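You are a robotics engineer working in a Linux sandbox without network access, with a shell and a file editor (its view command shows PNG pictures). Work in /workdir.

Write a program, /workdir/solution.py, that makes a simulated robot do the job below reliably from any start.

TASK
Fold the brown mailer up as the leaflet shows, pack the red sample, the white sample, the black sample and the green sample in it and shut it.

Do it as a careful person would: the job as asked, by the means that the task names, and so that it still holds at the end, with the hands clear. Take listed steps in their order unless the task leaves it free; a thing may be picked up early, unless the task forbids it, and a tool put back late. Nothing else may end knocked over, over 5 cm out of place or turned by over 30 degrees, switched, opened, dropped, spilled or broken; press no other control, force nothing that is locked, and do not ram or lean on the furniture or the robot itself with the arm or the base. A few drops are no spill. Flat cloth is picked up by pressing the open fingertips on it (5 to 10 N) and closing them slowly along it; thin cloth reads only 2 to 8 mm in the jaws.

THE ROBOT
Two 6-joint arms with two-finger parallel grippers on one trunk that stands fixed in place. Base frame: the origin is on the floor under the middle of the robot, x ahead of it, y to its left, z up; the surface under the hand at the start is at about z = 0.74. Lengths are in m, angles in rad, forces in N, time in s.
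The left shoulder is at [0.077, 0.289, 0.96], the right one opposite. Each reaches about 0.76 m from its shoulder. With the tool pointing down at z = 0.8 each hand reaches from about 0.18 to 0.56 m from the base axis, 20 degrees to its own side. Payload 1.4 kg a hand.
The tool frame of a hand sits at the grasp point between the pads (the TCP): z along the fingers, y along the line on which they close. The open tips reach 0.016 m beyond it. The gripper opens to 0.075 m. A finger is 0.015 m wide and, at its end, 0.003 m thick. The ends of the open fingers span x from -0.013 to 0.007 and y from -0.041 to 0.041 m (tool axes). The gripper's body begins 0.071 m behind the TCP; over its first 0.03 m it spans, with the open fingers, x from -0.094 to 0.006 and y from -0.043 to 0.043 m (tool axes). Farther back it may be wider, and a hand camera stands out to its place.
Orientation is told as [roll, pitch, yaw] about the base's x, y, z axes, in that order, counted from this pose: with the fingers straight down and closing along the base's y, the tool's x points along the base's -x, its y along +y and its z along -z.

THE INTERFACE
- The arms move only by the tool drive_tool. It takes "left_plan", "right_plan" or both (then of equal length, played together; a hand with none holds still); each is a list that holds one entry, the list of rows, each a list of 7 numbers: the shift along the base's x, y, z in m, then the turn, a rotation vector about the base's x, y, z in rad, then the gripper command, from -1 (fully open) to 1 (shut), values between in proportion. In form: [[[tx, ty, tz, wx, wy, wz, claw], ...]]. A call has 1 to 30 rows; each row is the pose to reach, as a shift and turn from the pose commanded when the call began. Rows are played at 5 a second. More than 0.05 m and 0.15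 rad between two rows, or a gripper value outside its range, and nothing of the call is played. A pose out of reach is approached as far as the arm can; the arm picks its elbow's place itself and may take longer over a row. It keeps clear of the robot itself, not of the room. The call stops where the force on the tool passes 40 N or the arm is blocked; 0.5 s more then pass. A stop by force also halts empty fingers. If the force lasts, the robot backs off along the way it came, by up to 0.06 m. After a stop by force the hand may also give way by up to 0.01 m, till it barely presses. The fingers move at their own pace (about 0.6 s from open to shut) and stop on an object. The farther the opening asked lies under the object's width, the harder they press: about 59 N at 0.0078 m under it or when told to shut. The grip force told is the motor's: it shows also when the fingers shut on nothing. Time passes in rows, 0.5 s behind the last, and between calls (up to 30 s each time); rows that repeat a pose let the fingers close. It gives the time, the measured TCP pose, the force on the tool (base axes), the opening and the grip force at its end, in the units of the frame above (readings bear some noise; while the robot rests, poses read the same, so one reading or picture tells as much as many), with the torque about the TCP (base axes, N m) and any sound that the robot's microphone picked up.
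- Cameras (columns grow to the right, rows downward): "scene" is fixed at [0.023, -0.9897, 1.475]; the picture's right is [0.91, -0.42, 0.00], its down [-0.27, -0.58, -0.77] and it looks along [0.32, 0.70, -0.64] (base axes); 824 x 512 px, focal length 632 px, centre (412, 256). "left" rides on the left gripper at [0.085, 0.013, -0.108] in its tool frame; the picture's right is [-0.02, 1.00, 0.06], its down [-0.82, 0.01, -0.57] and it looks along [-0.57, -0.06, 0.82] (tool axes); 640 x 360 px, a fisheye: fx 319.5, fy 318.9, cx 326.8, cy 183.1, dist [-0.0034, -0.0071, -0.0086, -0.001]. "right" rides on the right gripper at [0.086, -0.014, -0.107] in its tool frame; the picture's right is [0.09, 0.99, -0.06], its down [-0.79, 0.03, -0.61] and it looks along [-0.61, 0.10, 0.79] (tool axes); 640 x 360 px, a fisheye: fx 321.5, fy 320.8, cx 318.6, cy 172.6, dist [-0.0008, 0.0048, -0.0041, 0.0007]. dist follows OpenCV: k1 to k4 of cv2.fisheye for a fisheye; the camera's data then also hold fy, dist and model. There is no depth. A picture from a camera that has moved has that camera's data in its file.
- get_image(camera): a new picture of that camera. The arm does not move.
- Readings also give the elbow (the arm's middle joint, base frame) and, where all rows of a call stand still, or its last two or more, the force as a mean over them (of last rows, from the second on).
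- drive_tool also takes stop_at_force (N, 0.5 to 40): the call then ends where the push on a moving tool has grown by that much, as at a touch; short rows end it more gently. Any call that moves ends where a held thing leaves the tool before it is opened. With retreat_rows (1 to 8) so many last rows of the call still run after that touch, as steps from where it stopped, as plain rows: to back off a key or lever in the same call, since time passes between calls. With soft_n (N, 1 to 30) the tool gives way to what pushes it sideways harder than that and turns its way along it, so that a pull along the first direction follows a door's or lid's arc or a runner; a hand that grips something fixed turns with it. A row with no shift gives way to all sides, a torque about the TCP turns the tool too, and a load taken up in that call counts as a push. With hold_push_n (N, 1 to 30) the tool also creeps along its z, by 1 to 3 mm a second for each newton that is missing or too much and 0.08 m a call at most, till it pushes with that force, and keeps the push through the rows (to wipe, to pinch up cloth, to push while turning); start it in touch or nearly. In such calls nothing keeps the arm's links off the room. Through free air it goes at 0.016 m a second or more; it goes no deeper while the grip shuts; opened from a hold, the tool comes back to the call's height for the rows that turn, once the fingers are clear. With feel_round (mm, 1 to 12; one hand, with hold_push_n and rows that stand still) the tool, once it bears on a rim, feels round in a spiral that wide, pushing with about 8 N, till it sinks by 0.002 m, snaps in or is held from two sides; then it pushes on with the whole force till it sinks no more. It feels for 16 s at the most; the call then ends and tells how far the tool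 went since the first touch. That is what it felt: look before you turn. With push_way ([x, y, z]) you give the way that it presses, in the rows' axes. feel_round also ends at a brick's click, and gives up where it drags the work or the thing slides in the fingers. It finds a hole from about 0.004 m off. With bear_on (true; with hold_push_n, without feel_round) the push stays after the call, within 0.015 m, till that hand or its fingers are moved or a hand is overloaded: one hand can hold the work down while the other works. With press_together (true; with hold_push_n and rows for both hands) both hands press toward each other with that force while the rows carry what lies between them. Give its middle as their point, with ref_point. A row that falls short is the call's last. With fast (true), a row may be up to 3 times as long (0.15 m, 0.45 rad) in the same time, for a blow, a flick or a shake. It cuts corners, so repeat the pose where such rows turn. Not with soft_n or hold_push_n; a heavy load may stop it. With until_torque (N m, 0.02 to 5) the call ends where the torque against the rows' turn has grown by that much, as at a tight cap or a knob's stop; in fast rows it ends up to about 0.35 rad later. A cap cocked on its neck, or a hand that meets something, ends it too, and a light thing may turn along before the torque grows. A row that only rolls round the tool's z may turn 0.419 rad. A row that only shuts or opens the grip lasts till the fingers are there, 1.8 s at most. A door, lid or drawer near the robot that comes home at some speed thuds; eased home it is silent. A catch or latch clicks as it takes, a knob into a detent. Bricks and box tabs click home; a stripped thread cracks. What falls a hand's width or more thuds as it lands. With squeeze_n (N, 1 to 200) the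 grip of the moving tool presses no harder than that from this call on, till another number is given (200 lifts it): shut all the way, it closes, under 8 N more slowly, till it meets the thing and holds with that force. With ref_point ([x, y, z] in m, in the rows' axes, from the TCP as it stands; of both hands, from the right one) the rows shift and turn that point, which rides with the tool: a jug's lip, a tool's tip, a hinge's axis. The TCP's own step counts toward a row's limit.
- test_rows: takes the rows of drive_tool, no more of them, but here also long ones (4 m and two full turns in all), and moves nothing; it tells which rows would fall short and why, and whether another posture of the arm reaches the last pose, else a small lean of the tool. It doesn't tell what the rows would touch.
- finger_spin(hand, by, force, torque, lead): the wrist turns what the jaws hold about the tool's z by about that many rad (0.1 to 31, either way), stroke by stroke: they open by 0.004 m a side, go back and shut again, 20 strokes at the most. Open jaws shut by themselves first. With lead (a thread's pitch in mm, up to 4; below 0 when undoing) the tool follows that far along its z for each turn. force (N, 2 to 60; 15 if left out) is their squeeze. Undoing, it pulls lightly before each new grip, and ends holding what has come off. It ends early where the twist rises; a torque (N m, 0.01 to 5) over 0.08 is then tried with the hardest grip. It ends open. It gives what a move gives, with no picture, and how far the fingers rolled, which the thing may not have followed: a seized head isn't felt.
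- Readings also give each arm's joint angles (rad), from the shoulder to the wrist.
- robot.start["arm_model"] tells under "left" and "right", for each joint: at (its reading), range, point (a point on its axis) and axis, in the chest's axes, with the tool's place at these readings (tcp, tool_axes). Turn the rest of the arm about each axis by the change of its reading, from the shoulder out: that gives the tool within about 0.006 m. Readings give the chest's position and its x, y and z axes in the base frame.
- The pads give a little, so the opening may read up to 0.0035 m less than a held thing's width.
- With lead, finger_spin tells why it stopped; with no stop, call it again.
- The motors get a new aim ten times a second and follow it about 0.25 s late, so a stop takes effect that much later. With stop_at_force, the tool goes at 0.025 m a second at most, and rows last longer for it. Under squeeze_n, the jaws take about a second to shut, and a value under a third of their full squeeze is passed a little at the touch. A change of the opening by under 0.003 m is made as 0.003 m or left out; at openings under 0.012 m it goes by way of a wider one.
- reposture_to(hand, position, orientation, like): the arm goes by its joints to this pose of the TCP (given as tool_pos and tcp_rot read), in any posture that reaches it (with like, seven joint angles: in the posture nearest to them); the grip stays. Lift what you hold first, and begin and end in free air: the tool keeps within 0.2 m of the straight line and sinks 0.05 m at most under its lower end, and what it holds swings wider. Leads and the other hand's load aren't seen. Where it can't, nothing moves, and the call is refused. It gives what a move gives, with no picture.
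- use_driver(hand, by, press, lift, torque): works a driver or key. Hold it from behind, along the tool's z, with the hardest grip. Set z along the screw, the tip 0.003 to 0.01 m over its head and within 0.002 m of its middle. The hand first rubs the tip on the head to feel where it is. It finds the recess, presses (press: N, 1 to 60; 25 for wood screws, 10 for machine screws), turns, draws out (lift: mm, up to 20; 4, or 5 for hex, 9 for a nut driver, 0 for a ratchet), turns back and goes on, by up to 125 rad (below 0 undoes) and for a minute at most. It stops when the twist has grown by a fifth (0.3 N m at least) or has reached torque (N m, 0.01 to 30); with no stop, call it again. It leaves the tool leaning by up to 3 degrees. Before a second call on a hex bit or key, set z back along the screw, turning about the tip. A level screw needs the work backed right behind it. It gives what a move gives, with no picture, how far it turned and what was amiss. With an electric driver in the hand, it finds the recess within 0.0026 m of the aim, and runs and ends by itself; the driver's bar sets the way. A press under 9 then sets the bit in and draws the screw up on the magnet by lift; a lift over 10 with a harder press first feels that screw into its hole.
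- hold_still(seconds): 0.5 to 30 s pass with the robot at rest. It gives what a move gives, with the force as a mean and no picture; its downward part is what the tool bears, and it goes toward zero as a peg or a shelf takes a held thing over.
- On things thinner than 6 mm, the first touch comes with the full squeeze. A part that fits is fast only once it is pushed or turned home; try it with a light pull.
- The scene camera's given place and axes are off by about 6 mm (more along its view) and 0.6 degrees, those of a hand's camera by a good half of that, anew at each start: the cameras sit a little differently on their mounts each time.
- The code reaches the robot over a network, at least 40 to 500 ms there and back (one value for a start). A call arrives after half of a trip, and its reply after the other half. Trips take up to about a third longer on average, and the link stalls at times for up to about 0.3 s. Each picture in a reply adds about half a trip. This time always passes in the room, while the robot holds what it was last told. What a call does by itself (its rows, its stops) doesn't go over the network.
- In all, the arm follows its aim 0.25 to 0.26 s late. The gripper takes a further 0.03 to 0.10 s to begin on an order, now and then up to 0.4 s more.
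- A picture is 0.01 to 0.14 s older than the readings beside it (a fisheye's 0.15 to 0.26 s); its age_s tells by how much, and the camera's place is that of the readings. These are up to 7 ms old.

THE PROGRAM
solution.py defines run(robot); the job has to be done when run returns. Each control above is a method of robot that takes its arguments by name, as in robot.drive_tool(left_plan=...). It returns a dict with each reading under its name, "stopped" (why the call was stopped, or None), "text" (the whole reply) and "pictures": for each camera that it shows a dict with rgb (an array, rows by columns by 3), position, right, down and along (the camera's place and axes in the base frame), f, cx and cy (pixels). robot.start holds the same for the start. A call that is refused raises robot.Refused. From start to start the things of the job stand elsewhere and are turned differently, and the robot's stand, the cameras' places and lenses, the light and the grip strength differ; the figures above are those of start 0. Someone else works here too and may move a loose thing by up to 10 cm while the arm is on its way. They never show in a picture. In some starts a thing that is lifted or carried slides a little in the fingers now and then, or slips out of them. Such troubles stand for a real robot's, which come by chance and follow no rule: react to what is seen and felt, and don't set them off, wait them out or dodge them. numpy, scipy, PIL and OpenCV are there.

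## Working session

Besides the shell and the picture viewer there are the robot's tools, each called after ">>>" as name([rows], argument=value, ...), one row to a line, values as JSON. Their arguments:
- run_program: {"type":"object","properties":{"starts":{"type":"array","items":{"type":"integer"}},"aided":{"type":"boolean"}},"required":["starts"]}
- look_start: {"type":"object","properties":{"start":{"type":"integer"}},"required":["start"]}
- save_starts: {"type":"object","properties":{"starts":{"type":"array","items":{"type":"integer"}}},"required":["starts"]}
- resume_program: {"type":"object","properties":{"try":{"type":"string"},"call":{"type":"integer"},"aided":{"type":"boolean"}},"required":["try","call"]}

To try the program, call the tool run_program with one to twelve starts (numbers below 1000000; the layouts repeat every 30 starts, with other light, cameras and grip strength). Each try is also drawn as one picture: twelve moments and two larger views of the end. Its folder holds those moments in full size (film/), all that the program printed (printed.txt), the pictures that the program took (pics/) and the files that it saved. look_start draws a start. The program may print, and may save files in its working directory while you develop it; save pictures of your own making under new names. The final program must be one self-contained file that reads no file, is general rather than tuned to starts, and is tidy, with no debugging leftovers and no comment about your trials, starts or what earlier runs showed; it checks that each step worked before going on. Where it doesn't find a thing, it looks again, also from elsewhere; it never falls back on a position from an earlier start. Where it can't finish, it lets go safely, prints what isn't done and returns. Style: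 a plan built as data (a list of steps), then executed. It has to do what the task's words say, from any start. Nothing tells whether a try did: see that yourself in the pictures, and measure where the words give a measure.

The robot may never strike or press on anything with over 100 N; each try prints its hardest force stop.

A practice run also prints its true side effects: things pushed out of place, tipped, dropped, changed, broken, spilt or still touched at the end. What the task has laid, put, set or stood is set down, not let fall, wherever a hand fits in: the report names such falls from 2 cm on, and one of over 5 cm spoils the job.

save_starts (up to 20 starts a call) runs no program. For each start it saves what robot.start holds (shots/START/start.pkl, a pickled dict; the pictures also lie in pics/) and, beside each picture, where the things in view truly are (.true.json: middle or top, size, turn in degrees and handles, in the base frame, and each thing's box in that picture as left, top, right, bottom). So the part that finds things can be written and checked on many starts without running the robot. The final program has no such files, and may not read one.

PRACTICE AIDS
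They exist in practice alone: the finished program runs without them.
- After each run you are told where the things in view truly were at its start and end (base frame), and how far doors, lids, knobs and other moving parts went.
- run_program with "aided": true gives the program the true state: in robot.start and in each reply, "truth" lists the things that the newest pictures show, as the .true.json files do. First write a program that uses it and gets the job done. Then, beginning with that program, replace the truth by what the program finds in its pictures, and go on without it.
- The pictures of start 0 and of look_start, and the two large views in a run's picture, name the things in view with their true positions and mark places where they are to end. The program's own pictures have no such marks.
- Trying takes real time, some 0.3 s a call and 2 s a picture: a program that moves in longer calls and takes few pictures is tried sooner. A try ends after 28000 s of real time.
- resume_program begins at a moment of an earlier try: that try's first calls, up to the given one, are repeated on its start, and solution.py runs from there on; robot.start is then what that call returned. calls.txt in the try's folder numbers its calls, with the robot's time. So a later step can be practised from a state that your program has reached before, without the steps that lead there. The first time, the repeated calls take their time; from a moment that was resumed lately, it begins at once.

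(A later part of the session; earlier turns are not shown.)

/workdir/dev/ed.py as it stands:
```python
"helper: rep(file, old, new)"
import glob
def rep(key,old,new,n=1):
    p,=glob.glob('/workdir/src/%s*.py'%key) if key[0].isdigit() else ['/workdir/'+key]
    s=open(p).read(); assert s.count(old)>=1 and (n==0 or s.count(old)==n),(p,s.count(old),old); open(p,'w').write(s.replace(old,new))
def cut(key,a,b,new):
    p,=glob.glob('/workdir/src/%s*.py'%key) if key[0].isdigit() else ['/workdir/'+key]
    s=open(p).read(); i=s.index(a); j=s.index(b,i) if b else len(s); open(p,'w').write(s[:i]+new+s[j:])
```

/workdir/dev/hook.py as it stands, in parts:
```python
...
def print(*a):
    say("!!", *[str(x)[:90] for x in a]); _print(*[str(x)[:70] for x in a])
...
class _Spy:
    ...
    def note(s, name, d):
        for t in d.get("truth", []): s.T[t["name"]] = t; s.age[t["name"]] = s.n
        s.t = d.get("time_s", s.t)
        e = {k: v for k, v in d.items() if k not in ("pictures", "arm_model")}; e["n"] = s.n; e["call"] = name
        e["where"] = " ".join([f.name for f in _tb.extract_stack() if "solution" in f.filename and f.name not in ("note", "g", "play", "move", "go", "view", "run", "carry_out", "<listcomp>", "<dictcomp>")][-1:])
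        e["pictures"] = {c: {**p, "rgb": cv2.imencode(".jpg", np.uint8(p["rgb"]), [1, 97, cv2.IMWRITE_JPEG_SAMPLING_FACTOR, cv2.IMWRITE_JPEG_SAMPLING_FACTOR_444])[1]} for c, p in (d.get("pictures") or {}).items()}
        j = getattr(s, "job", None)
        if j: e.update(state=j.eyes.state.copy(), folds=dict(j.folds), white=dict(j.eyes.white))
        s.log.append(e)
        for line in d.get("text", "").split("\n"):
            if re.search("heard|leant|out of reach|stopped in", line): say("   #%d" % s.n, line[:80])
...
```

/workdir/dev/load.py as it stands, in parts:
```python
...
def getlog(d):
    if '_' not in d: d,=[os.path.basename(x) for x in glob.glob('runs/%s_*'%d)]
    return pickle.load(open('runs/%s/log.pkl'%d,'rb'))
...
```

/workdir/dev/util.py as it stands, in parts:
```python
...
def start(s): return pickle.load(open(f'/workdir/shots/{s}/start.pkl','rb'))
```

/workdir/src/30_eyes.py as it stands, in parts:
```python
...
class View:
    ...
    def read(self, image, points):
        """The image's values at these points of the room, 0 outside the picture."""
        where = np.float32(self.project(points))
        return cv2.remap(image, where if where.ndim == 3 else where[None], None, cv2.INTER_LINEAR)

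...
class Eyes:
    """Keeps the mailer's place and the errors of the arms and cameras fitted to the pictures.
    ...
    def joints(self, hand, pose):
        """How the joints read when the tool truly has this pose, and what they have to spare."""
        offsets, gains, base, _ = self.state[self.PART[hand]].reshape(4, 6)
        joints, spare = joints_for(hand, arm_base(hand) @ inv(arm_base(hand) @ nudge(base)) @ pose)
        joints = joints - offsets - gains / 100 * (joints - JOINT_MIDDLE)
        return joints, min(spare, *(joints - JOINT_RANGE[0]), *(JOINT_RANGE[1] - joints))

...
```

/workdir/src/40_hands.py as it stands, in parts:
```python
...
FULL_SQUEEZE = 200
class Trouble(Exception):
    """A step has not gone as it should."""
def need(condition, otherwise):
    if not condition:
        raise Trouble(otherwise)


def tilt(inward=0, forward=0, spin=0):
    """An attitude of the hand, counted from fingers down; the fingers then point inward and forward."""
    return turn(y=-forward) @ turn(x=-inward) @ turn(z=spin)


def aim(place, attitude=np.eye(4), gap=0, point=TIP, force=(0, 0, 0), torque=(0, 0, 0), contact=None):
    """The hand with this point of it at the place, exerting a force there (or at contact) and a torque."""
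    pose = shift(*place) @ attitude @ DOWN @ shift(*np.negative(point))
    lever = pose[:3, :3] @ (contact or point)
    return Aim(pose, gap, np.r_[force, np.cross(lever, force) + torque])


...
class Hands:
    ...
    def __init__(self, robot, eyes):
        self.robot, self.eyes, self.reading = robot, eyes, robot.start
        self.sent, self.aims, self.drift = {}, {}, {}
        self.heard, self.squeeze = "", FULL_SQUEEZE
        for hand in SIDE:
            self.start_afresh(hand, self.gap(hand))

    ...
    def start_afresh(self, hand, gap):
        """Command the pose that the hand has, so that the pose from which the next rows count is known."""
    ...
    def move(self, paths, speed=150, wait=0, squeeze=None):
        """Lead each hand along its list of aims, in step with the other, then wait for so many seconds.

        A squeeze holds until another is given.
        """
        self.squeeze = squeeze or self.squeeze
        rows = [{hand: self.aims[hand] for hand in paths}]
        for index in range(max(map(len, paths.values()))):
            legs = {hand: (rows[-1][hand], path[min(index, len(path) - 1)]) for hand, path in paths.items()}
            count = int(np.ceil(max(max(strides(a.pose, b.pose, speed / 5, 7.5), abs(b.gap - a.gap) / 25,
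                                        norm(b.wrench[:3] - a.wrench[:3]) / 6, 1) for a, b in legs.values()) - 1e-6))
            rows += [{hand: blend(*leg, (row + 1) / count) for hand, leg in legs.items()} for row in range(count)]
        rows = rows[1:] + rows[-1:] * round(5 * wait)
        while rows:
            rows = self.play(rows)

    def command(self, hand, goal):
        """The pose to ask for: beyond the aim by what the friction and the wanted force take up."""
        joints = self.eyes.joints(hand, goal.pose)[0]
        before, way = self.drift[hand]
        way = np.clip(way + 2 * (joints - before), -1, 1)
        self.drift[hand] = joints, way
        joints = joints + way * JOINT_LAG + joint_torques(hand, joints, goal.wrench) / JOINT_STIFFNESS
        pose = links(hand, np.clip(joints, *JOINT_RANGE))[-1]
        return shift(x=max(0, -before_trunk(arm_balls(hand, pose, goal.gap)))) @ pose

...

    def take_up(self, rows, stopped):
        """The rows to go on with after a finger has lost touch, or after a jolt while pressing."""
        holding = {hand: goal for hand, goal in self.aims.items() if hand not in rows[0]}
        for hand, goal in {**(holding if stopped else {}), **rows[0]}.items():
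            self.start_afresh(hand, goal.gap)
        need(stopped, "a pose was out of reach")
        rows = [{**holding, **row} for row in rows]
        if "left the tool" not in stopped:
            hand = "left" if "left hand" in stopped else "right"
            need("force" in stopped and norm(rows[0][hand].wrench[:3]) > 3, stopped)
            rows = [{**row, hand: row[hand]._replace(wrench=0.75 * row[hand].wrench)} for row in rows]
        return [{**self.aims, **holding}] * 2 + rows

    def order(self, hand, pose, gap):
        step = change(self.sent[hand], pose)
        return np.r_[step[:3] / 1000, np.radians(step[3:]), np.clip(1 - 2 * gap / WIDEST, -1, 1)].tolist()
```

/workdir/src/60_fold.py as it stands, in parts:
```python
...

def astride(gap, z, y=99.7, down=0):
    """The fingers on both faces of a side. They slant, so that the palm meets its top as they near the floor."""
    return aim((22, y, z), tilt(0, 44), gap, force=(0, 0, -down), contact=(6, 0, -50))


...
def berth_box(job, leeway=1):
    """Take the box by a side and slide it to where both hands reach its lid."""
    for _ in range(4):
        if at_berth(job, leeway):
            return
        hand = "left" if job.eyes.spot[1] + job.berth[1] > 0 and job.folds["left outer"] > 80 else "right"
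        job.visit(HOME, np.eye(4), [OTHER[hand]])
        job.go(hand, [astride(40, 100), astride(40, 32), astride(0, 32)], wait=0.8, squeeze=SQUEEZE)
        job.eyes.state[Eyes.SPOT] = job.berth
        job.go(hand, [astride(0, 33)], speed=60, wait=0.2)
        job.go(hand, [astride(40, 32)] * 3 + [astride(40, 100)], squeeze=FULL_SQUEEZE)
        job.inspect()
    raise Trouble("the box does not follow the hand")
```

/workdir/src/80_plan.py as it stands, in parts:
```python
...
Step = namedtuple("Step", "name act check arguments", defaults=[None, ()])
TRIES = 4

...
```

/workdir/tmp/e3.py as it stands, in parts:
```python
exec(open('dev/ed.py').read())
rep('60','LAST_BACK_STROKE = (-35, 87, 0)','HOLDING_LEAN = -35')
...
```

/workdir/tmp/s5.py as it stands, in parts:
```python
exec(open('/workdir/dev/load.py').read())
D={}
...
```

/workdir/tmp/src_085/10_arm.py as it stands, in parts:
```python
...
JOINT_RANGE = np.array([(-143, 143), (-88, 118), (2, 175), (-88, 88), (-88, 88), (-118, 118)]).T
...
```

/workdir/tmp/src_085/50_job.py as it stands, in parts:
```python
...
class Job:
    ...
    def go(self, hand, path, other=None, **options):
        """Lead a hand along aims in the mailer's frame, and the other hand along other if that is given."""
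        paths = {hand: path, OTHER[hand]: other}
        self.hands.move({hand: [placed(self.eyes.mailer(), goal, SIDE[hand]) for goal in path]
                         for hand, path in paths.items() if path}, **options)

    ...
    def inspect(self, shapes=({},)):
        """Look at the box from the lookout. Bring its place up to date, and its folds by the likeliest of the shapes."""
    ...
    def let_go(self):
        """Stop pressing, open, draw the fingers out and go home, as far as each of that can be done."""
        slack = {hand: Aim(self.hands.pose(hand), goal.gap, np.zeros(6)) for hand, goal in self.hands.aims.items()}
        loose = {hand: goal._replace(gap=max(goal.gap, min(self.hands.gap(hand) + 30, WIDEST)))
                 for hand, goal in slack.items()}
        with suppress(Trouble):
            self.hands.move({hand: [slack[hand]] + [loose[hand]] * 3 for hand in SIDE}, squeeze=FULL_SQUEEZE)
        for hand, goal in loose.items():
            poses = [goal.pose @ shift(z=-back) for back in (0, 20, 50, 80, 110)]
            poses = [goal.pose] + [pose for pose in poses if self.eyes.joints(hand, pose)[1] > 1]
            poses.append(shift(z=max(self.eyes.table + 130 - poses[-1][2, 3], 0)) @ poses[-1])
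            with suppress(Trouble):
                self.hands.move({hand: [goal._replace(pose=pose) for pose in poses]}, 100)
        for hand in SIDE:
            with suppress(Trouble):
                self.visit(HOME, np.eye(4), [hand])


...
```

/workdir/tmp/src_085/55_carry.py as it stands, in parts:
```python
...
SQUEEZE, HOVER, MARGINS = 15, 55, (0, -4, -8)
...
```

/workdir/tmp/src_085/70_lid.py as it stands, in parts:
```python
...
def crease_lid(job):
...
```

```bash
cd /workdir && head -5 runs/075_start26/out.txt; head -3 runs/074_start26/out.txt; ls -d runs/*_start26; cat src/70_lid.py; cat tmp/s3.out
```

```text
   fit 0.51 [388.6   0.    0. ]
   fit 0.26 [391.4 -33.8  14.8]
   fit 0.08 [457.2 -51.  109.2]
   fit 0.07 [ 480.8   45.  -131.2]
   fit 0.10 [ 439.6   57.8 -105.2]
#21 21s 0 find the mailer and the  | [411  69  -2 739] err[ 0.9 -0.4 -0.1  1.3]
#21 21s 1 move samples out of the  | [411  69  -2 739] err[ 0.9 -0.4 -0.1  1.3]
#35 53s 2 slide the mailer between | [391   1   0 739] err[ 0.8 -0.4 -0.1  1.3]
runs/074_start26
runs/075_start26
runs/076_start26
runs/077_start26
runs/078_start26
# ---------------------------------------------------------------- shutting the lid

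LID_HINGE, LID = shift(64, 0, 63.2), 124.3
TUCK_AT, FORK = 40, 62
ABOVE_LID = aim((-20, 110, 190), tilt(20, 8, -70), WIDEST)


def at_lid(before, y, up, inward, gap, forward=0, front_finger=False, force=(0, 0, 0), torque=0):
    """The hand coming from the side at the upright lid, its jaws closing across the lid."""
    return aim(carry(LID_HINGE, (-before, y, up)), tilt(inward, forward, 90), gap,
               (2, front_finger * (gap / 2 + 1.5), 15), force, (0, torque, 0))


def on_lid(gap=0, y=77, down=0, torque=0):
    return at_lid(0, y, 70, 65, gap, force=(0, 0, -down), torque=torque)


def on_flap(angle, gap=0, reach=28, y=52, down=0, torque=0):
    return at_lid(reach * sin(angle), y, LID + reach * cos(angle), 55, gap, angle, force=(0, 0, -down),
                  torque=down * reach * sin(angle) - torque)


def over_wing(before, gap=WIDEST):
    return at_lid(before, 120, 135, 50, gap)


def behind_wing(angle, radius, gap, off=3, push=0):
    return at_lid(radius * sin(angle) - off * cos(angle), 92 + radius * cos(angle) + off * sin(angle), 68,
                  np.interp(angle, (30, 110), (48, 60)), gap, 0, True, (-push * cos(angle), -push * sin(angle), 0))


def fold_wing(job, hand):
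    """Push a wing round and pinch it against the lid for a moment, so that it springs back to square."""
    at = behind_wing
    job.go(hand, [over_wing(0), over_wing(-57), at(0, 44, 75, 18)])
    job.go(hand, [at(0, 44, 75)] + [at(angle, 44, 75, push=2.5) for angle in (10, 30, 50)], speed=60)
    job.go(hand, [at(70, 44, 70, push=3), at(90, 44, 60, push=3), at(105, 42, 50, push=3), at(120, 42, 40, push=1.5),
                  at(135, 42, 33), at(150, 40, 23)], speed=60)
    job.go(hand, [at(180, 35, 0, 1.5)], wait=0.6)
    pinched = job.hands.gap(hand)
    job.go(hand, [at(150, 40, 26), at(120, 42, 46), at(95, 42, 60), at(60, 60, 75)])
    need(3.5 < pinched < 14, f"the {hand} wing was not folded over")
    job.folds[f"{hand} wing"] = 92


def crease_lid(job):
    job.visit(over_wing(70))
    job.go("left", [over_wing(0, 60), on_lid(60, 95), on_lid(60)], wait=0.2)
    job.go("left", [on_lid()], wait=0.6)
    job.holds_card("left", "lid")
    job.go("left", [on_lid(down=6)])
    fold_wing(job, "right")
    job.go("right", [on_flap(0, 60, 35, 120), on_flap(0, 60), on_flap(0, 60), on_flap(0)], wait=0.6)
    job.holds_card("right", "flap")
    job.go("right", [on_flap(angle, torque=200) for angle in (15, 35, 55, 75, 84)], [on_lid(down=6, torque=200)], wait=3)
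    job.go("right", [on_flap(65, torque=100), on_flap(44)], [on_lid(down=6)])
    job.folds["flap"] = 44
    job.go("right", [on_flap(44, down=6)], [on_lid(), on_lid(40), on_lid(40), on_lid(50, 100)])
    fold_wing(job, "left")
    job.go("right", [on_flap(44), on_flap(44, 50), on_flap(44, 50), on_flap(44, 50, 35, 120), over_wing(90)], [over_wing(90)])


def lid_creased(job):
    views = job.inspect()
    job.gauge(views, "lid", -20, 40, 2)
    job.gauge(views, "flap", 0, 90)
    return all([job.gauge(views, f"{hand} wing", 0, 120, 6) > 60 for hand in SIDE])


def on_rim(rise, out=0, down=0):
    return aim((-28, 100 + out, 64.5 + rise), tilt(55, 0, 90), 50, (-2, 0, 16), (0, 0, -down))


def tucking(lid, flap, forward, bend=0, close=0, off=2):
    """The front fingertip on the flap, with the force that gives the torques bend at the flap and close at the lid."""
    frame = LID_HINGE @ turn(y=-lid) @ shift(z=LID) @ turn(y=-flap)
    across = bend / TUCK_AT
    along = (close - across * (TUCK_AT + LID * cos(flap))) / (LID * sin(flap))
    return aim(carry(frame, (off, 0, TUCK_AT)), tilt(26, forward, -90), FORK, (4, -FORK / 2 - 1, 16),
               frame[:3, :3] @ (-across, 0, along))


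def pressing(lid, forward, push, gap=WIDEST, off=2):
    """The rear fingertip on the middle of the lid."""
    frame = LID_HINGE @ turn(y=-lid)
    return aim(carry(frame, (off, 0, LID / 2)), tilt(26, forward, -90), gap, (4, gap / 2 + 1, 16),
               frame[:3, :3] @ (-push, 0, 0))


def forking(lid, bend, push=3.7):
    """The front fingertip on the bent flap and the rear one on the lid, each pushing square on its panel."""
    front = tucking(lid, 112, lid - 51, bend, -bend / 6)
    return front._replace(wrench=front.wrench + pressing(lid, lid - 51, push, FORK).wrench)


def tuck_flap(job):
    """Lead the lid down by its flap and bend that on the way, so that it comes down behind the front wall."""
    job.go("left", [on_rim(70, 22), on_rim(25, 18), on_rim(12), on_rim(6), on_rim(2), on_rim(0), on_rim(0, down=15)])
    need(job.hands.shortfall("left")[2] < 15, "the fingers have slipped off the rim")
    job.visit(aim((-20, 110, 265), tilt(20, 15, -45), WIDEST), hands=["right"])
    lid, flap = job.folds["lid"], job.folds["flap"]
    job.go("right", [tucking(lid, flap, 8, off=30), tucking(lid, flap, 8, off=12)])
    job.go("right", [tucking(lid + (48 - lid) * down, flap + (110 - flap) * bent, *rest) for down, bent, *rest in (
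        (0, 0, 8), (0.29, 0.06, 6, 60, 190), (0.46, 0.33, 3, 120, 200), (0.62, 0.55, 0, 170, 200),
        (0.81, 0.77, 0, 185, 200), (1, 1, 2, 200, 200))], speed=50)
    for bend in (225, 265, 305, 350):
        job.go("right", [forking(54, bend)], speed=50)
        if job.hands.shortfall("right") @ job.eyes.mailer()[:3, :3] @ (cos(14), 0, -sin(14)) < 2:
            break
    else:
        raise Trouble("the flap does not bend")
    job.go("right", [forking(62, bend), forking(73, bend, 4.5)], speed=50)
    job.go("right", [pressing(76, 14, 4.5), pressing(80, 6, 5), pressing(85, 0, 5)], speed=50)
    job.go("right", [pressing(90, -4, 6)], [on_rim(0), on_rim(15, 20), on_rim(60, 25)], speed=80)


def shut_lid(job):
    if job.folds["flap"] < 88:
        tuck_flap(job)
    else:
        job.visit(ABOVE_LID, hands=["right"])
        job.go("right", [pressing(job.folds["lid"], 0, 0, off=off) for off in (50, 20, 2)] + [pressing(90, -4, 6)], speed=50)
    job.go("right", [pressing(90, -4, 14)], speed=50, wait=8)
    job.go("right", [pressing(90, -4, 0), pressing(90, 0, 0, off=80), ABOVE_LID])


def lid_is_shut(job):
    tucked = [{"lid": lid, "flap": np.interp(lid, (64, 78, 91), (102, 99, 89))} for lid in range(64, 93, 2)]
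    untucked = [{"lid": lid, "flap": flap} for lid, flap in grid(range(0, 67, 6), range(30, 81, 10))]
    job.inspect(tucked + untucked)
    return job.folds["lid"] > 85
```

```bash
cd /workdir && tail -22 runs/085_start44/out.txt | cut -c1-150; dev/tr 085_start44 349 368;  python dev/dry2.py 380,0,-2 376,8,-4 376,-30,-4 380,30,4 396,-30,4 396,30,-4 steps=18-19 | grep -v LID | cut -c1-120; cat tmp/s3.out
```

```text
   #196 stopped in row 11 (left hand): the force on the tool passed its limit at 40 N (t
   #198 right hand out of reach, approached as far as the arm can: row 1 (row 1: joint 6
!! lock the left side: a pose was out of reach
   #202 right hand out of reach, approached as far as the arm can: row 2 (row 2: joint 6
#208 444s 11 lock the left side | [377  12   2 741] err[-0.7  0.9 -0.3  2. ] lO90 lT81 lI98
#215 458s 12 press the left side squa | [378  10   2 741] err[-0.3 -1.2 -0.4  2. ] lT93 lI86
#223 472s 13 set the box straight for | [379   2  -2 741] err[ 0.2  0.6 -0.1  2. ]
#252 526s 14 pack the red sample | [377   8  -4 741] err[0.1 1.2 0.4 2. ]
#281 578s 15 pack the white sample | [374   1  -2 741] err[0.3 1.6 0.3 2. ]
#311 633s 16 pack the black sample | [372  -4   0 741] err[-0.3  0.7  0.   2. ]
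#341 688s 17 pack the green sample | [371  -1  -1 741] err[0.5 0.7 0.2 2. ]
#349 701s 18 set the box straight for | [377  -1  -2 741] err[-0.1  0.8  0.1  2. ]
   #360 right hand out of reach, approached as far as the arm can: row 15 (row 15: joint
!! fold the wings and the flap: a pose was out of reach
   fit 0.04 [391.8   5.8 -16.4]
   gauge flap 4 true 49.6
!! fold the wings and the flap: the lid is not in the fingers
!! fold the wings and the flap: the lid is not in the fingers
!! fold the wings and the flap: the lid is not in the fingers
#407 843s 19 fold the wings and the f | [446 -41 -54 741] err[ 8.4 21.7 -0.5  2. ] B90 TK50 rW70
!! Not done: fold the wings and the flap; shut the lid
real 1191s cpu 25s

350 visit L -7,120,196 g75 R -11,-123,186 g75  |
351 crease_li L 63,75,132 g60  |
352 crease_li L 62,75,131 g2  | M(375,-2,739,-2,0) red(411,38,750,87,0) whi(399,-42,749,-93,0) gre(356,43,750,89,0)
353 crease_li L 62,76,128 g2 F1,0,6  |
354 fold_wing R 116,-140,121 g75 F-4,0,1  |
355 fold_wing R 65,-125,119 g75  | M(373,0,739,-3,0) whi(396,-41,749,-95,0) bla(353,-42,749,85,0) gre(354,44,749,87,0) rW48
356 fold_wing R 50,-65,119 g23  | rW145
357 fold_wing R 58,-63,118 g6 F-2,-4,0  | rW172
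358 fold_wing R 46,-127,121 g75  | whi(398,-41,749,-94,0) bla(355,-43,749,86,0) rW91
359 crease_li R 60,-54,205 g2  |
360 crease_li L 60,76,128 g2 F-2,0,5 R 40,-55,188 g2  | whi(396,-42,749,-95,0) TK82
361 start_afr  |
362 start_afr L 60,75,131 g2  |
363 let_go L 60,76,129 g32 R 43,-56,201 g32  | TK48
364 let_go L 61,175,176 g32  |
365 let_go  |
366 visit L -126,267,189 g75  |
367 visit R -107,-274,189 g73  | M(460,1,739,-53,0) red(518,-7,749,37,0) whi(452,-57,749,-143,0) bla(423,-25,749,37,0) gre(494,27,749,37,0) rW61
368 visit L -70,124,169 g75 R -72,-124,169 g73  |
== 380,0,-2 97s 33 calls
  LIMIT crease_lid:55 3 12 right [ 14  29 148 -85 -38  91]
== 376,8,-4 97s 33 calls
  LIMIT fold_wing:37<crease_lid:52 1 7 right [ 10  32 119   4 -56 117]
  LIMIT fold_wing:39<crease_lid:52 1 0 right [ 10  34 116   5 -57 117]
  LIMIT fold_wing:41<crease_lid:52 1 1 right [ 10  33 119   4 -56 117]
  LIMIT crease_lid:53 2 6 right [ 11  22 108  28 -51 116]
  LIMIT crease_lid:55 1 12 right [ 17  29 150 -87 -33  91]
== 376,-30,-4 97s 33 calls
  LIMIT crease_lid:55 0 12 right [  9  28 152 -87 -41  90]
== 380,30,4 98s 33 calls
  LIMIT tuck_flap:102<shut_lid:119 -2 5 right [ 37  57  13  87 -17 -54]
== 396,-30,4 98s 33 calls
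  LIMIT crease_lid:48 -2 6 left [  -9   39  113    0   61 -119]
  LIMIT crease_lid:49 -2 0 left [  -9   39  113    0   61 -119]
  LIMIT crease_lid:51 -2 0 left [  -9   40  114    3   56 -119]
  LIMIT crease_lid:55 -3 1 left [  -9   40  114    4   56 -120]
  LIMIT crease_lid:56 -3 0 left [  -9   40  114    4   56 -120]
  LIMIT crease_lid:58 -2 0 left [  -9   39  113    0   61 -119]
  LIMIT fold_wing:37<crease_lid:59 -4 7 left [ -13   36  113    2   55 -121]
  LIMIT fold_wing:39<crease_lid:59 -4 0 left [ -13   37  111    4   55 -121]
  LIMIT fold_wing:41<crease_lid:59 -4 1 left [ -13   36  113    2   55 -121]
  LIMIT tuck_flap:98<shut_lid:119 2 18 left [ -11   31  136   -8   52 -115]
  LIMIT tuck_flap:114<shut_lid:119 2 0 left [ -11   36  137   -7   43 -115]
== 396,30,-4 97s 33 calls
  LIMIT fold_wing:37<crease_lid:52 -4 7 right [ 13  36 113   2 -55 121]
  LIMIT fold_wing:39<crease_lid:52 -4 0 right [ 13  37 111   4 -55 121]
  LIMIT fold_wing:41<crease_lid:52 -4 1 right [ 13  36 113   2 -55 121]
  LIMIT crease_lid:53 -2 6 right [ 14  26 102  27 -50 120]
  LIMIT crease_lid:55 -1 0 right [ 15  22 108  17 -48 118]
  LIMIT tuck_flap:102<shut_lid:119 -2 5 right [ 36  58  13  85 -14 -48]
```

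```bash
cd /workdir && cat src/10_arm.py | sed -n 1,62p; python - <<'EOF'
exec(open('/workdir/dev/load.py').read())
for d in sorted(glob.glob('runs/0[78]*')):
    if 'out of reach' in open(d+'/out.txt').read():
        for e in getlog(d[5:]):
            for l in e.get('text','').split('\n'):
                if 'out of reach' in l: print(d[5:],e['n'],e['where'],l.replace('out of reach, approached as far as the arm can','')[:200])
import pickle
s=pickle.load(open(glob.glob('shots/*/start.pkl')[0],'rb')); print([np.degrees(j['range']) for j in s['arm_model']['right']['joints']] if 'joints' in s['arm_model']['right'] else s['arm_model']['right'])
EOF
cat tmp/s3.out
```

```text
# ---------------------------------------------------------------- the arms

SIDE = {"left": 1, "right": -1}
OTHER = {"left": "right", "right": "left"}
DOWN = np.diag([-1.0, 1, -1, 1])
UPPER_ARM, FOREARM, ELBOW_BEND, WRIST = 264, 252.2, 13.76, 74
WRIST_TO_TOOL = shift(44, 0, 166.7)
JOINT_RANGE = np.array([(-143, 143), (-88, 118), (2, 175), (-88, 88), (-88, 88), (-118, 118)]).T
JOINT_MIDDLE = np.array([0, 40, 86, 40, 0, 0])
JOINT_STIFFNESS = np.radians([80e3, 80e3, 80e3, 10e3, 10e3, 10e3])
JOINT_LAG = np.array([0.27, 0.27, 0.27, 0.3, 0.25, 0.3])
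WIDEST = 75
TIP = (2, 0, 16)


def arm_base(hand):
    return shift(60, 300 * SIDE[hand], 960)


def links(hand, joints):
    """The poses of the six joints and of the tool."""
    poses = [arm_base(hand) @ turn(z=joints[0])]
    for link in (shift(x=20) @ turn(y=joints[1]),
                 shift(z=UPPER_ARM) @ turn(y=joints[2] - ELBOW_BEND),
                 shift(z=FOREARM) @ turn(y=joints[3] + ELBOW_BEND),
                 shift(z=WRIST) @ turn(x=joints[4]),
                 turn(z=joints[5]),
                 WRIST_TO_TOOL):
        poses.append(poses[-1] @ link)
    return poses


def joints_for(hand, pose):
    """The joint angles for a pose of the tool, and about how many degrees they have to spare."""
    wrist = inv(arm_base(hand)) @ pose @ inv(WRIST_TO_TOOL)
    swing = atan(wrist[1, 3], wrist[0, 3])
    wrist = turn(z=-swing) @ wrist
    pitch = atan(wrist[0, 2], wrist[2, 2]) % 360
    out, up = wrist[0, 3] - 20 - WRIST * sin(pitch), wrist[2, 3] - WRIST * cos(pitch)
    bend = (out ** 2 + up ** 2 - UPPER_ARM ** 2 - FOREARM ** 2) / (2 * UPPER_ARM * FOREARM)
    bend = np.degrees(np.arccos(np.clip(bend, -1, 1)))
    shoulder = atan(out, up) - atan(FOREARM * sin(bend), UPPER_ARM + FOREARM * cos(bend))
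    elbow = bend + ELBOW_BEND
    joints = np.array([swing, shoulder, elbow, pitch - shoulder - elbow,
                       atan(-wrist[1, 2], norm(wrist[1, :2])), atan(wrist[1, 0], wrist[1, 1])])
    stretch = (UPPER_ARM + FOREARM - np.hypot(out, up)) / 2
    return joints, min(*(joints - JOINT_RANGE[0]), *(JOINT_RANGE[1] - joints), stretch)


def joint_torques(hand, joints, wrench):
    *poses, tool = links(hand, joints)
    return np.array([pose[:3, axis] @ (np.cross(tool[:3, 3] - pose[:3, 3], wrench[:3]) + wrench[3:])
                     for pose, axis in zip(poses, (2, 1, 1, 1, 0, 2))])


@lru_cache(None)
def hand_balls(gap):
    """Balls (x, y, z, radius) that cover a hand, in its tool frame; the last two are the camera."""
    balls = []
    for z in range(12, -70, -9):
        half = 1.5 + 0.1 * (16 - z)
        back = np.interp(z, (-50, -47, -39, -22, 0, 16), (-93, -75, -55, -33, -13, -2))
070_start16 137 let_go right hand : row 1 (row 1: joint 4 at its end (1 is at the shoulder); short by 0.015 m and 0.07 rad)
070_start16 140 let_go right hand : row 1 (row 1: joint 4 at its end (1 is at the shoulder); short by 0.013 m and 0.07 rad)
070_start4 281 pack left hand : row 6 (row 6: the arm would meet the robot's body; short by 0.046 m and 0.105 rad)
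070_start4 319 visit left hand : row 17 (row 17: the arm would meet the other arm; short by 0.035 m and 0.07 rad)
070_start4 319 visit right hand : row 17 (row 17: the arm would meet the other arm; short by 0.005 m and 0.035 rad)
070_start4 327 visit left hand : row 17 (row 17: the arm would meet the other arm; short by 0.034 m and 0.07 rad)
070_start4 327 visit right hand : row 17 (row 17: the arm would meet the other arm; short by 0.004 m and 0.035 rad)
070_start4 332 visit left hand : row 2 (row 2: the arm would meet the other arm; short by 0.023 m and 0.035 rad)
070_start4 333 visit right hand : row 1 (row 1: the arm would meet the other arm; short by 0.005 m and 0.052 rad)
084_start34 206 press_side right hand : row 20 (row 20: joint 6 at its end (1 is at the shoulder); short by 0.004 m and 0.14 rad)
084_start34 217 press_side right hand : row 11 (row 11: joint 6 at its end (1 is at the shoulder); short by 0.004 m and 0.14 rad)
084_start34 228 press_side right hand : row 11 (row 11: joint 6 at its end (1 is at the shoulder); short by 0.003 m and 0.14 rad)
084_start53 200 roll_side right hand : row 1 (row 1: joint 6 at its end (1 is at the shoulder); short by 0.039 m and 0.14 rad)
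084_start59 185 press_side right hand : row 2 (row 2: joint 6 at its end (1 is at the shoulder); short by 0.011 m and 0.035 rad)
084_start59 190 visit right hand : row 15 (row 15: the arm would meet the robot's body; short by 0.012 m and 0.087 rad)
085_start44 198 roll_side right hand : row 1 (row 1: joint 6 at its end (1 is at the shoulder); short by 0.034 m and 0.122 rad)
085_start44 202 let_go right hand : row 2 (row 2: joint 6 at its end (1 is at the shoulder); short by 0.022 m and 0.017 rad)
085_start44 360 crease_lid right hand : row 15 (row 15: joint 4 at its end (1 is at the shoulder); short by 0.003 m and 0.017 rad)
{'at': [0.45326, 0.13666, 0.0, 1.51617, 1.48353, 1.56486, 0.4564], 'range': [[-2.58309, 3.01942], [-1.53589, 2.05949], [0.0, 0.0], [0.03491, 3.05433], [-1.53589, 1.53589], [0.03491, 3.10669], [-2.05949, 2.05949]], 'point': [[0.06, -0.3, -0.0409], [0.078, -0.2912, 0.0], [0.078, -0.2912, 0.0], [0.1103, -0.2755, 0.2615], [0.3342, -0.1664, 0.3013], [0.3701, -0.149, 0.2275], [0.3347, -0.166, 0.192]], 'axis': [[0.0, 0.0, 1.0], [-0.4378, 0.8991, 0.0], [0.0, 0.0, 0.0], [-0.4378, 0.8991, 0.0], [-0.4378, 0.8991, 0.0], [-0.899, -0.4378, -0.0052], [0.0021, 0.0076, -1.0]], 'slides': [False, False, False, False, False, False, False], 'tcp': [0.291, -0.1649, 0.0609], 'tool_axes': [[-1.0, 0.0033, -0.0021], [0.0032, 1.0, 0.0076], [0.0021, 0.0076, -1.0]]}
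```

```bash
cd /workdir && sed -n 358,362p runs/085_start44/calls.txt; python - <<'EOF'
exec(open('dev/ed.py').read())
rep('40','''self.heard, self.squeeze = "", FULL_SQUEEZE''','''self.heard, self.squeeze, self.margin = "", FULL_SQUEEZE, 0''')
rep('40','''        self.squeeze = squeeze or self.squeeze''','''        self.squeeze, self.margin = squeeze or self.squeeze, 0.5''')
rep('40','np.clip(joints, *JOINT_RANGE))[-1]','np.clip(joints, JOINT_RANGE[0] + self.margin, JOINT_RANGE[1] - self.margin))[-1]')
cut('40','    def take_up(','    def order(','''    def take_up(self, rows, stopped):
        """The rows to go on with after a joint has met its end, a finger has lost touch or a press has jolted."""
        holding = {hand: goal for hand, goal in self.aims.items() if hand not in rows[0]}
        for hand, goal in {**(holding if stopped else {}), **rows[0]}.items():
            self.start_afresh(hand, goal.gap)
        rows = [{**holding, **row} for row in rows]
        if not stopped:
            self.margin += 2
            need(self.margin < 7 and "at its end" in self.reading["text"], "a pose was out of reach")
        elif "left the tool" not in stopped:
            hand = "left" if "left hand" in stopped else "right"
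            need("force" in stopped and norm(rows[0][hand].wrench[:3]) > 3, stopped)
            rows = [{**row, hand: row[hand]._replace(wrench=0.75 * row[hand].wrench)} for row in rows]
        return [{**self.aims, **holding}] * 2 + rows

''')
rep('50','''            poses = [goal.pose] + [pose for pose in poses if self.eyes.joints(hand, pose)[1] > 1]''','''            poses = [goal.pose] + [pose for pose in poses if self.eyes.joints(hand, pose)[1] > -15]''')
EOF
dev/tr 085_start44 194 197; cat tmp/s3.out
```

```text
358 721.5 s drive_tool
359 725.7 s drive_tool
360 729.3 s drive_tool
361 730.1 s reposture_to
362 731.0 s reposture_to

194 roll_side L -7,89,10 g32  | lI58 lT99
195 roll_side L -5,100,11 g8  | lI111 lT70
196 roll_side L -1,99,4 g9 R -16,-70,73 g58 stopped in row 11 (left hand): the force on the tool passed its limit heard: click, click | M(394,39,740,-6,1) lI99 lT82
197 start_afr R -16,-74,67 g58  |
```

```bash
cd /workdir && python - <<'EOF'
exec(open('dev/ed.py').read())
rep('60','def astride(gap, z, y=99.7, down=0):','def astride(gap, z, y=99.7, down=0, x=22):')
rep('60','aim((22, y, z), tilt(0, 44)','aim((x, y, z), tilt(0, 44)')
cut('60','        job.go(hand, [astride(40, 100)','        job.inspect()\n    raise Trouble("the box does not','''        job.go(hand, [at(40, 100), at(40, 38), at(0, 38)], wait=0.8, squeeze=SQUEEZE)
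        job.eyes.state[Eyes.SPOT] = job.berth
        job.go(hand, [at(0, 39)], speed=60, wait=0.2)
        job.go(hand, [at(40, 38)] * 3 + [at(40, 100)], squeeze=FULL_SQUEEZE)
''')
rep('60','''reach its lid."""
''','''reach its lid."""
    at = partial(astride, x=-14)
''')
rep('70','''def crease_lid(job):
''','''def crease_lid(job):
    berth_box(job, 3)
''')
rep('80','TRIES = 4','TRIES = 6')
EOF
python dev/dry2.py 372,0,-2 376,-30,-4 380,70,6 steps=11-11 | grep -v LID | cut -c1-120
sleep 200; cat tmp/s3.out
```

```text
== 372,0,-2 28s 10 calls
== 376,-30,-4 28s 10 calls
== 380,70,6 29s 10 calls
  BODY roll_side:213<lock_second_:246 6 left cam
```

```bash
cd /workdir && sleep 240; cat tmp/s3.out; pgrep -f s3.py; dev/build
```

```text
red 52 err [2.1 3.3] match [ 7.3 40.3 47.3 51.6] false [2.  4.7 6.2] | 16:3/2/m0.29 26:15/3/m0.07
black 52 err [1.8 3.6] match [13.8 38.4 45.4 52.4] false [ 7.7  9.3 10.8] | 2:3/1/m0.27 26:6/5/m0.14
green 52 err [2.6 3.8] match [10.1 25.8 40.1 47. ] false [1.4 3.9 6.3] | 2:3/4/m0.25 26:21/1/m0.10 27:1/1/m0.27 45:4/2/m0.22
```

>>> run_program(starts=[100,101,102,103,104,105,106,107,108,109,110,111], aided=true)

```text
start 100: the program ran to its end; ended at 798 s after 325 calls; force stops 0; side effects: none; picture: runs/090_start100/film.png
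truly, at the start (base frame, m): brown mailer middle [0.379, -0.068, 0.74], turned -82.0 degrees; red sample middle [0.585, -0.349, 0.747], turned -45.0 degrees; brown mailer inside top [0.383, -0.067, 0.741], turned -82.0 degrees; white sample middle [0.614, 0.158, 0.747], turned 21.0 degrees; black sample middle [0.425, -0.436, 0.747], turned -11.0 degrees; green sample middle [0.484, 0.313, 0.747], turned 55.0 degrees; brown mailer right front ear middle [0.304, -0.208, 0.74], turned to -0.0 degrees (shut 90.0, open 0.0); brown mailer front wall middle [0.285, -0.081, 0.74], turned to 0.0 degrees (shut 90.0, open 0.0); brown mailer right outer wall middle [0.398, -0.201, 0.74], turned to 0.0 degrees (shut 90.0, open 0.0); brown mailer right wall top middle [0.403, -0.236, 0.74], turned to 0.0 degrees (shut 90.0, open 0.0); brown mailer right inner wall middle [0.408, -0.27, 0.74], turned to 0.0 degrees (shut 90.0, open 0.0); brown mailer left front ear middle [0.267, 0.046, 0.74], turned to -0.0 degrees (shut 90.0, open 0.0); brown mailer right back ear middle [0.491, -0.181, 0.74], turned to 0.0 degrees (shut 90.0, open 0.0); brown mailer back wall middle [0.474, -0.054, 0.74], turned to -0.0 degrees (shut 90.0, open 0.0); brown mailer left outer wall middle [0.36, 0.066, 0.74], turned to 0.0 degrees (shut 90.0, open 0.0); brown mailer left wall top middle [0.355, 0.101, 0.74], turned to 0.0 degrees (shut 90.0, open 0.0)
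truly, at the end (base frame, m): brown mailer left wall top middle [0.385, 0.097, 0.803], turned to 81.3 degrees (shut 90.0, open 0.0); brown mailer right wall top middle [0.386, -0.103, 0.803], turned to 84.5 degrees (shut 90.0, open 0.0); brown mailer left front ear middle [0.349, 0.097, 0.77], turned to 89.6 degrees (shut 90.0, open 0.0); brown mailer left lid wing middle [0.385, 0.088, 0.777], turned to 92.8 degrees (shut 90.0, open 0.0); brown mailer right lid wing middle [0.386, -0.094, 0.777], turned to 92.0 degrees (shut 90.0, open 0.0); brown mailer left inner wall middle [0.385, 0.093, 0.773], turned to 98.0 degrees (shut 90.0, open 0.0); brown mailer left outer wall middle [0.385, 0.1, 0.771], turned to 89.6 degrees (shut 90.0, open 0.0); brown mailer right outer wall middle [0.386, -0.107, 0.771], turned to 89.6 degrees (shut 90.0, open 0.0); brown mailer right inner wall middle [0.386, -0.1, 0.772], turned to 94.8 degrees (shut 90.0, open 0.0); brown mailer lid middle [0.386, -0.003, 0.8], turned to 90.9 degrees (shut 90.0, open 0.0); brown mailer front wall middle [0.321, -0.004, 0.771], turned to 89.2 degrees (shut 90.0, open 0.0); brown mailer tuck flap middle [0.324, -0.003, 0.77], turned to 88.7 degrees (shut 90.0, open 0.0); brown mailer back wall middle [0.449, -0.003, 0.771], turned to 91.2 degrees (shut 90.0, open 0.0)
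truly, parts that move: brown mailer right front ear turns from 90 (shut) to 0 (open) degrees: -0 at the start, -0 to 91.1 on the way, 89.6 at the end; brown mailer front wall turns from 90 (shut) to 0 (open) degrees: 0 at the start, 0 to 92.1 on the way, 89.2 at the end; brown mailer right outer wall turns from 90 (shut) to 0 (open) degrees: 0 at the start, 0 to 90.4 on the way, 89.6 at the end; brown mailer right wall top turns from 90 (shut) to 0 (open) degrees: 0 at the start, 0 to 98.7 on the way, 84.5 at the end; brown mailer right inner wall turns from 90 (shut) to 0 (open) degrees: 0 at the start, 0 to 109 on the way, 94.8 at the end; brown mailer left front ear turns from 90 (shut) to 0 (open) degrees: -0 at the start, -0 to 93.2 on the way, 89.6 at the end; brown mailer right back ear turns from 90 (shut) to 0 (open) degrees: 0 at the start, 0 to 90.3 on the way, 89.5 at the end; brown mailer back wall turns from 90 (shut) to 0 (open) degrees: -0 at the start, -0 to 92.1 on the way, 91.2 at the end
The mailer is folded, packed and shut.

start 101: the program ran to its end; ended at 905 s after 391 calls; force stops 0; side effects: none; picture: runs/090_start101/film.png
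truly, at the start (base frame, m): brown mailer middle [0.458, -0.049, 0.746], turned -115.0 degrees; red sample middle [0.533, 0.304, 0.753], turned -83.0 degrees; brown mailer inside top [0.462, -0.051, 0.747], turned -115.0 degrees; white sample middle [0.358, -0.312, 0.753], turned -164.0 degrees; black sample middle [0.662, 0.163, 0.753], turned -17.0 degrees; green sample middle [0.546, -0.299, 0.753], turned 141.0 degrees; brown mailer left front ear middle [0.428, 0.107, 0.746], turned to -0.0 degrees (shut 90.0, open 0.0); brown mailer front wall middle [0.372, -0.008, 0.746], turned to 0.0 degrees (shut 90.0, open 0.0); brown mailer right front ear middle [0.318, -0.125, 0.746], turned to -0.0 degrees (shut 90.0, open 0.0); brown mailer left outer wall middle [0.516, 0.073, 0.746], turned to 0.0 degrees (shut 90.0, open 0.0); brown mailer left wall top middle [0.531, 0.104, 0.746], turned to 0.0 degrees (shut 90.0, open 0.0); brown mailer right outer wall middle [0.401, -0.171, 0.746], turned to 0.0 degrees (shut 90.0, open 0.0); brown mailer right wall top middle [0.386, -0.203, 0.746], turned to 0.0 degrees (shut 90.0, open 0.0); brown mailer left inner wall middle [0.546, 0.135, 0.746], turned to 0.0 degrees (shut 90.0, open 0.0); brown mailer right inner wall middle [0.371, -0.234, 0.746], turned to 0.0 degrees (shut 90.0, open 0.0); brown mailer left back ear middle [0.599, 0.027, 0.746], turned to 0.0 degrees (shut 90.0, open 0.0)
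truly, at the end (base frame, m): brown mailer right wall top middle [0.387, -0.1, 0.809], turned to 82.7 degrees (shut 90.0, open 0.0); brown mailer left wall top middle [0.384, 0.1, 0.809], turned to 85.2 degrees (shut 90.0, open 0.0); brown mailer right lid wing middle [0.387, -0.091, 0.783], turned to 92.4 degrees (shut 90.0, open 0.0); brown mailer right outer wall middle [0.387, -0.103, 0.778], turned to 89.6 degrees (shut 90.0, open 0.0); brown mailer right inner wall middle [0.387, -0.096, 0.779], turned to 96.6 degrees (shut 90.0, open 0.0); brown mailer left lid wing middle [0.384, 0.091, 0.783], turned to 92.4 degrees (shut 90.0, open 0.0); brown mailer left outer wall middle [0.384, 0.104, 0.778], turned to 89.6 degrees (shut 90.0, open 0.0); brown mailer left inner wall middle [0.384, 0.096, 0.779], turned to 94.1 degrees (shut 90.0, open 0.0); brown mailer lid middle [0.386, 0.0, 0.807], turned to 90.9 degrees (shut 90.0, open 0.0); brown mailer front wall middle [0.321, -0.001, 0.777], turned to 89.2 degrees (shut 90.0, open 0.0); brown mailer tuck flap middle [0.324, -0.001, 0.776], turned to 88.7 degrees (shut 90.0, open 0.0); brown mailer back wall middle [0.449, 0.001, 0.778], turned to 91.2 degrees (shut 90.0, open 0.0)
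truly, parts that move: brown mailer left front ear turns from 90 (shut) to 0 (open) degrees: -0 at the start, -0 to 95.5 on the way, 89.6 at the end; brown mailer front wall turns from 90 (shut) to 0 (open) degrees: 0 at the start, 0 to 92.1 on the way, 89.2 at the end; brown mailer right front ear turns from 90 (shut) to 0 (open) degrees: -0 at the start, -0 to 90.8 on the way, 89.6 at the end; brown mailer left outer wall turns from 90 (shut) to 0 (open) degrees: 0 at the start, 0 to 90.4 on the way, 89.6 at the end; brown mailer left wall top turns from 90 (shut) to 0 (open) degrees: 0 at the start, 0 to 97.8 on the way, 85.2 at the end; brown mailer right outer wall turns from 90 (shut) to 0 (open) degrees: 0 at the start, 0 to 90.3 on the way, 89.6 at the end; brown mailer right wall top turns from 90 (shut) to 0 (open) degrees: 0 at the start, 0 to 93.1 on the way, 82.7 at the end; brown mailer left inner wall turns from 90 (shut) to 0 (open) degrees: 0 at the start, 0 to 104.4 on the way, 94.1 at the end
pack the white sample: the white sample is not where it was seen
The mailer is folded, packed and shut.

start 102: the program ran to its end; ended at 963 s after 400 calls; force stops 0; side effects: none; picture: runs/090_start102/film.png
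truly, at the start (base frame, m): brown mailer middle [0.407, 0.196, 0.741], turned -177.0 degrees; red sample middle [0.487, -0.194, 0.749], turned 51.0 degrees; brown mailer inside top [0.407, 0.192, 0.743], turned -177.0 degrees; white sample middle [0.37, 0.424, 0.749], turned -84.0 degrees; black sample middle [0.296, -0.168, 0.749], turned 29.0 degrees; green sample middle [0.489, 0.443, 0.749], turned 62.0 degrees; brown mailer right lid wing middle [0.3, 0.0, 0.741], turned to 0.0 degrees (shut 90.0, open 0.0); brown mailer right front ear middle [0.274, 0.284, 0.741], turned to -0.0 degrees (shut 90.0, open 0.0); brown mailer right back ear middle [0.283, 0.096, 0.741], turned to 0.0 degrees (shut 90.0, open 0.0); brown mailer right outer wall middle [0.272, 0.19, 0.741], turned to -0.0 degrees (shut 90.0, open 0.0); brown mailer right wall top middle [0.237, 0.188, 0.741], turned to 0.0 degrees (shut 90.0, open 0.0); brown mailer right inner wall middle [0.203, 0.186, 0.741], turned to -0.0 degrees (shut 90.0, open 0.0); brown mailer front wall middle [0.403, 0.291, 0.741], turned to 0.0 degrees (shut 90.0, open 0.0); brown mailer lid middle [0.416, 0.006, 0.741], turned to 0.0 degrees (shut 90.0, open 0.0); brown mailer back wall middle [0.411, 0.1, 0.741], turned to -0.0 degrees (shut 90.0, open 0.0); brown mailer tuck flap middle [0.42, -0.084, 0.741], turned to -0.0 degrees (shut 90.0, open 0.0)
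truly, at the end (base frame, m): brown mailer right wall top middle [0.385, -0.102, 0.805], turned to 84.8 degrees (shut 90.0, open 0.0); brown mailer left wall top middle [0.381, 0.099, 0.805], turned to 81.5 degrees (shut 90.0, open 0.0); brown mailer right lid wing middle [0.384, -0.092, 0.778], turned to 92.6 degrees (shut 90.0, open 0.0); brown mailer left lid wing middle [0.381, 0.089, 0.778], turned to 93.3 degrees (shut 90.0, open 0.0); brown mailer right outer wall middle [0.385, -0.105, 0.773], turned to 89.6 degrees (shut 90.0, open 0.0); brown mailer right inner wall middle [0.385, -0.098, 0.774], turned to 94.5 degrees (shut 90.0, open 0.0); brown mailer left inner wall middle [0.381, 0.095, 0.774], turned to 97.8 degrees (shut 90.0, open 0.0); brown mailer left outer wall middle [0.381, 0.102, 0.773], turned to 89.6 degrees (shut 90.0, open 0.0); brown mailer lid middle [0.383, -0.002, 0.802], turned to 91.0 degrees (shut 90.0, open 0.0); brown mailer front wall middle [0.318, -0.003, 0.773], turned to 89.2 degrees (shut 90.0, open 0.0); brown mailer tuck flap middle [0.321, -0.003, 0.772], turned to 88.6 degrees (shut 90.0, open 0.0); white spirit bottle middle [0.439, -0.428, 0.863], turned -147.0 degrees; leaflet middle [0.67, -0.368, 0.872], turned -86.0 degrees
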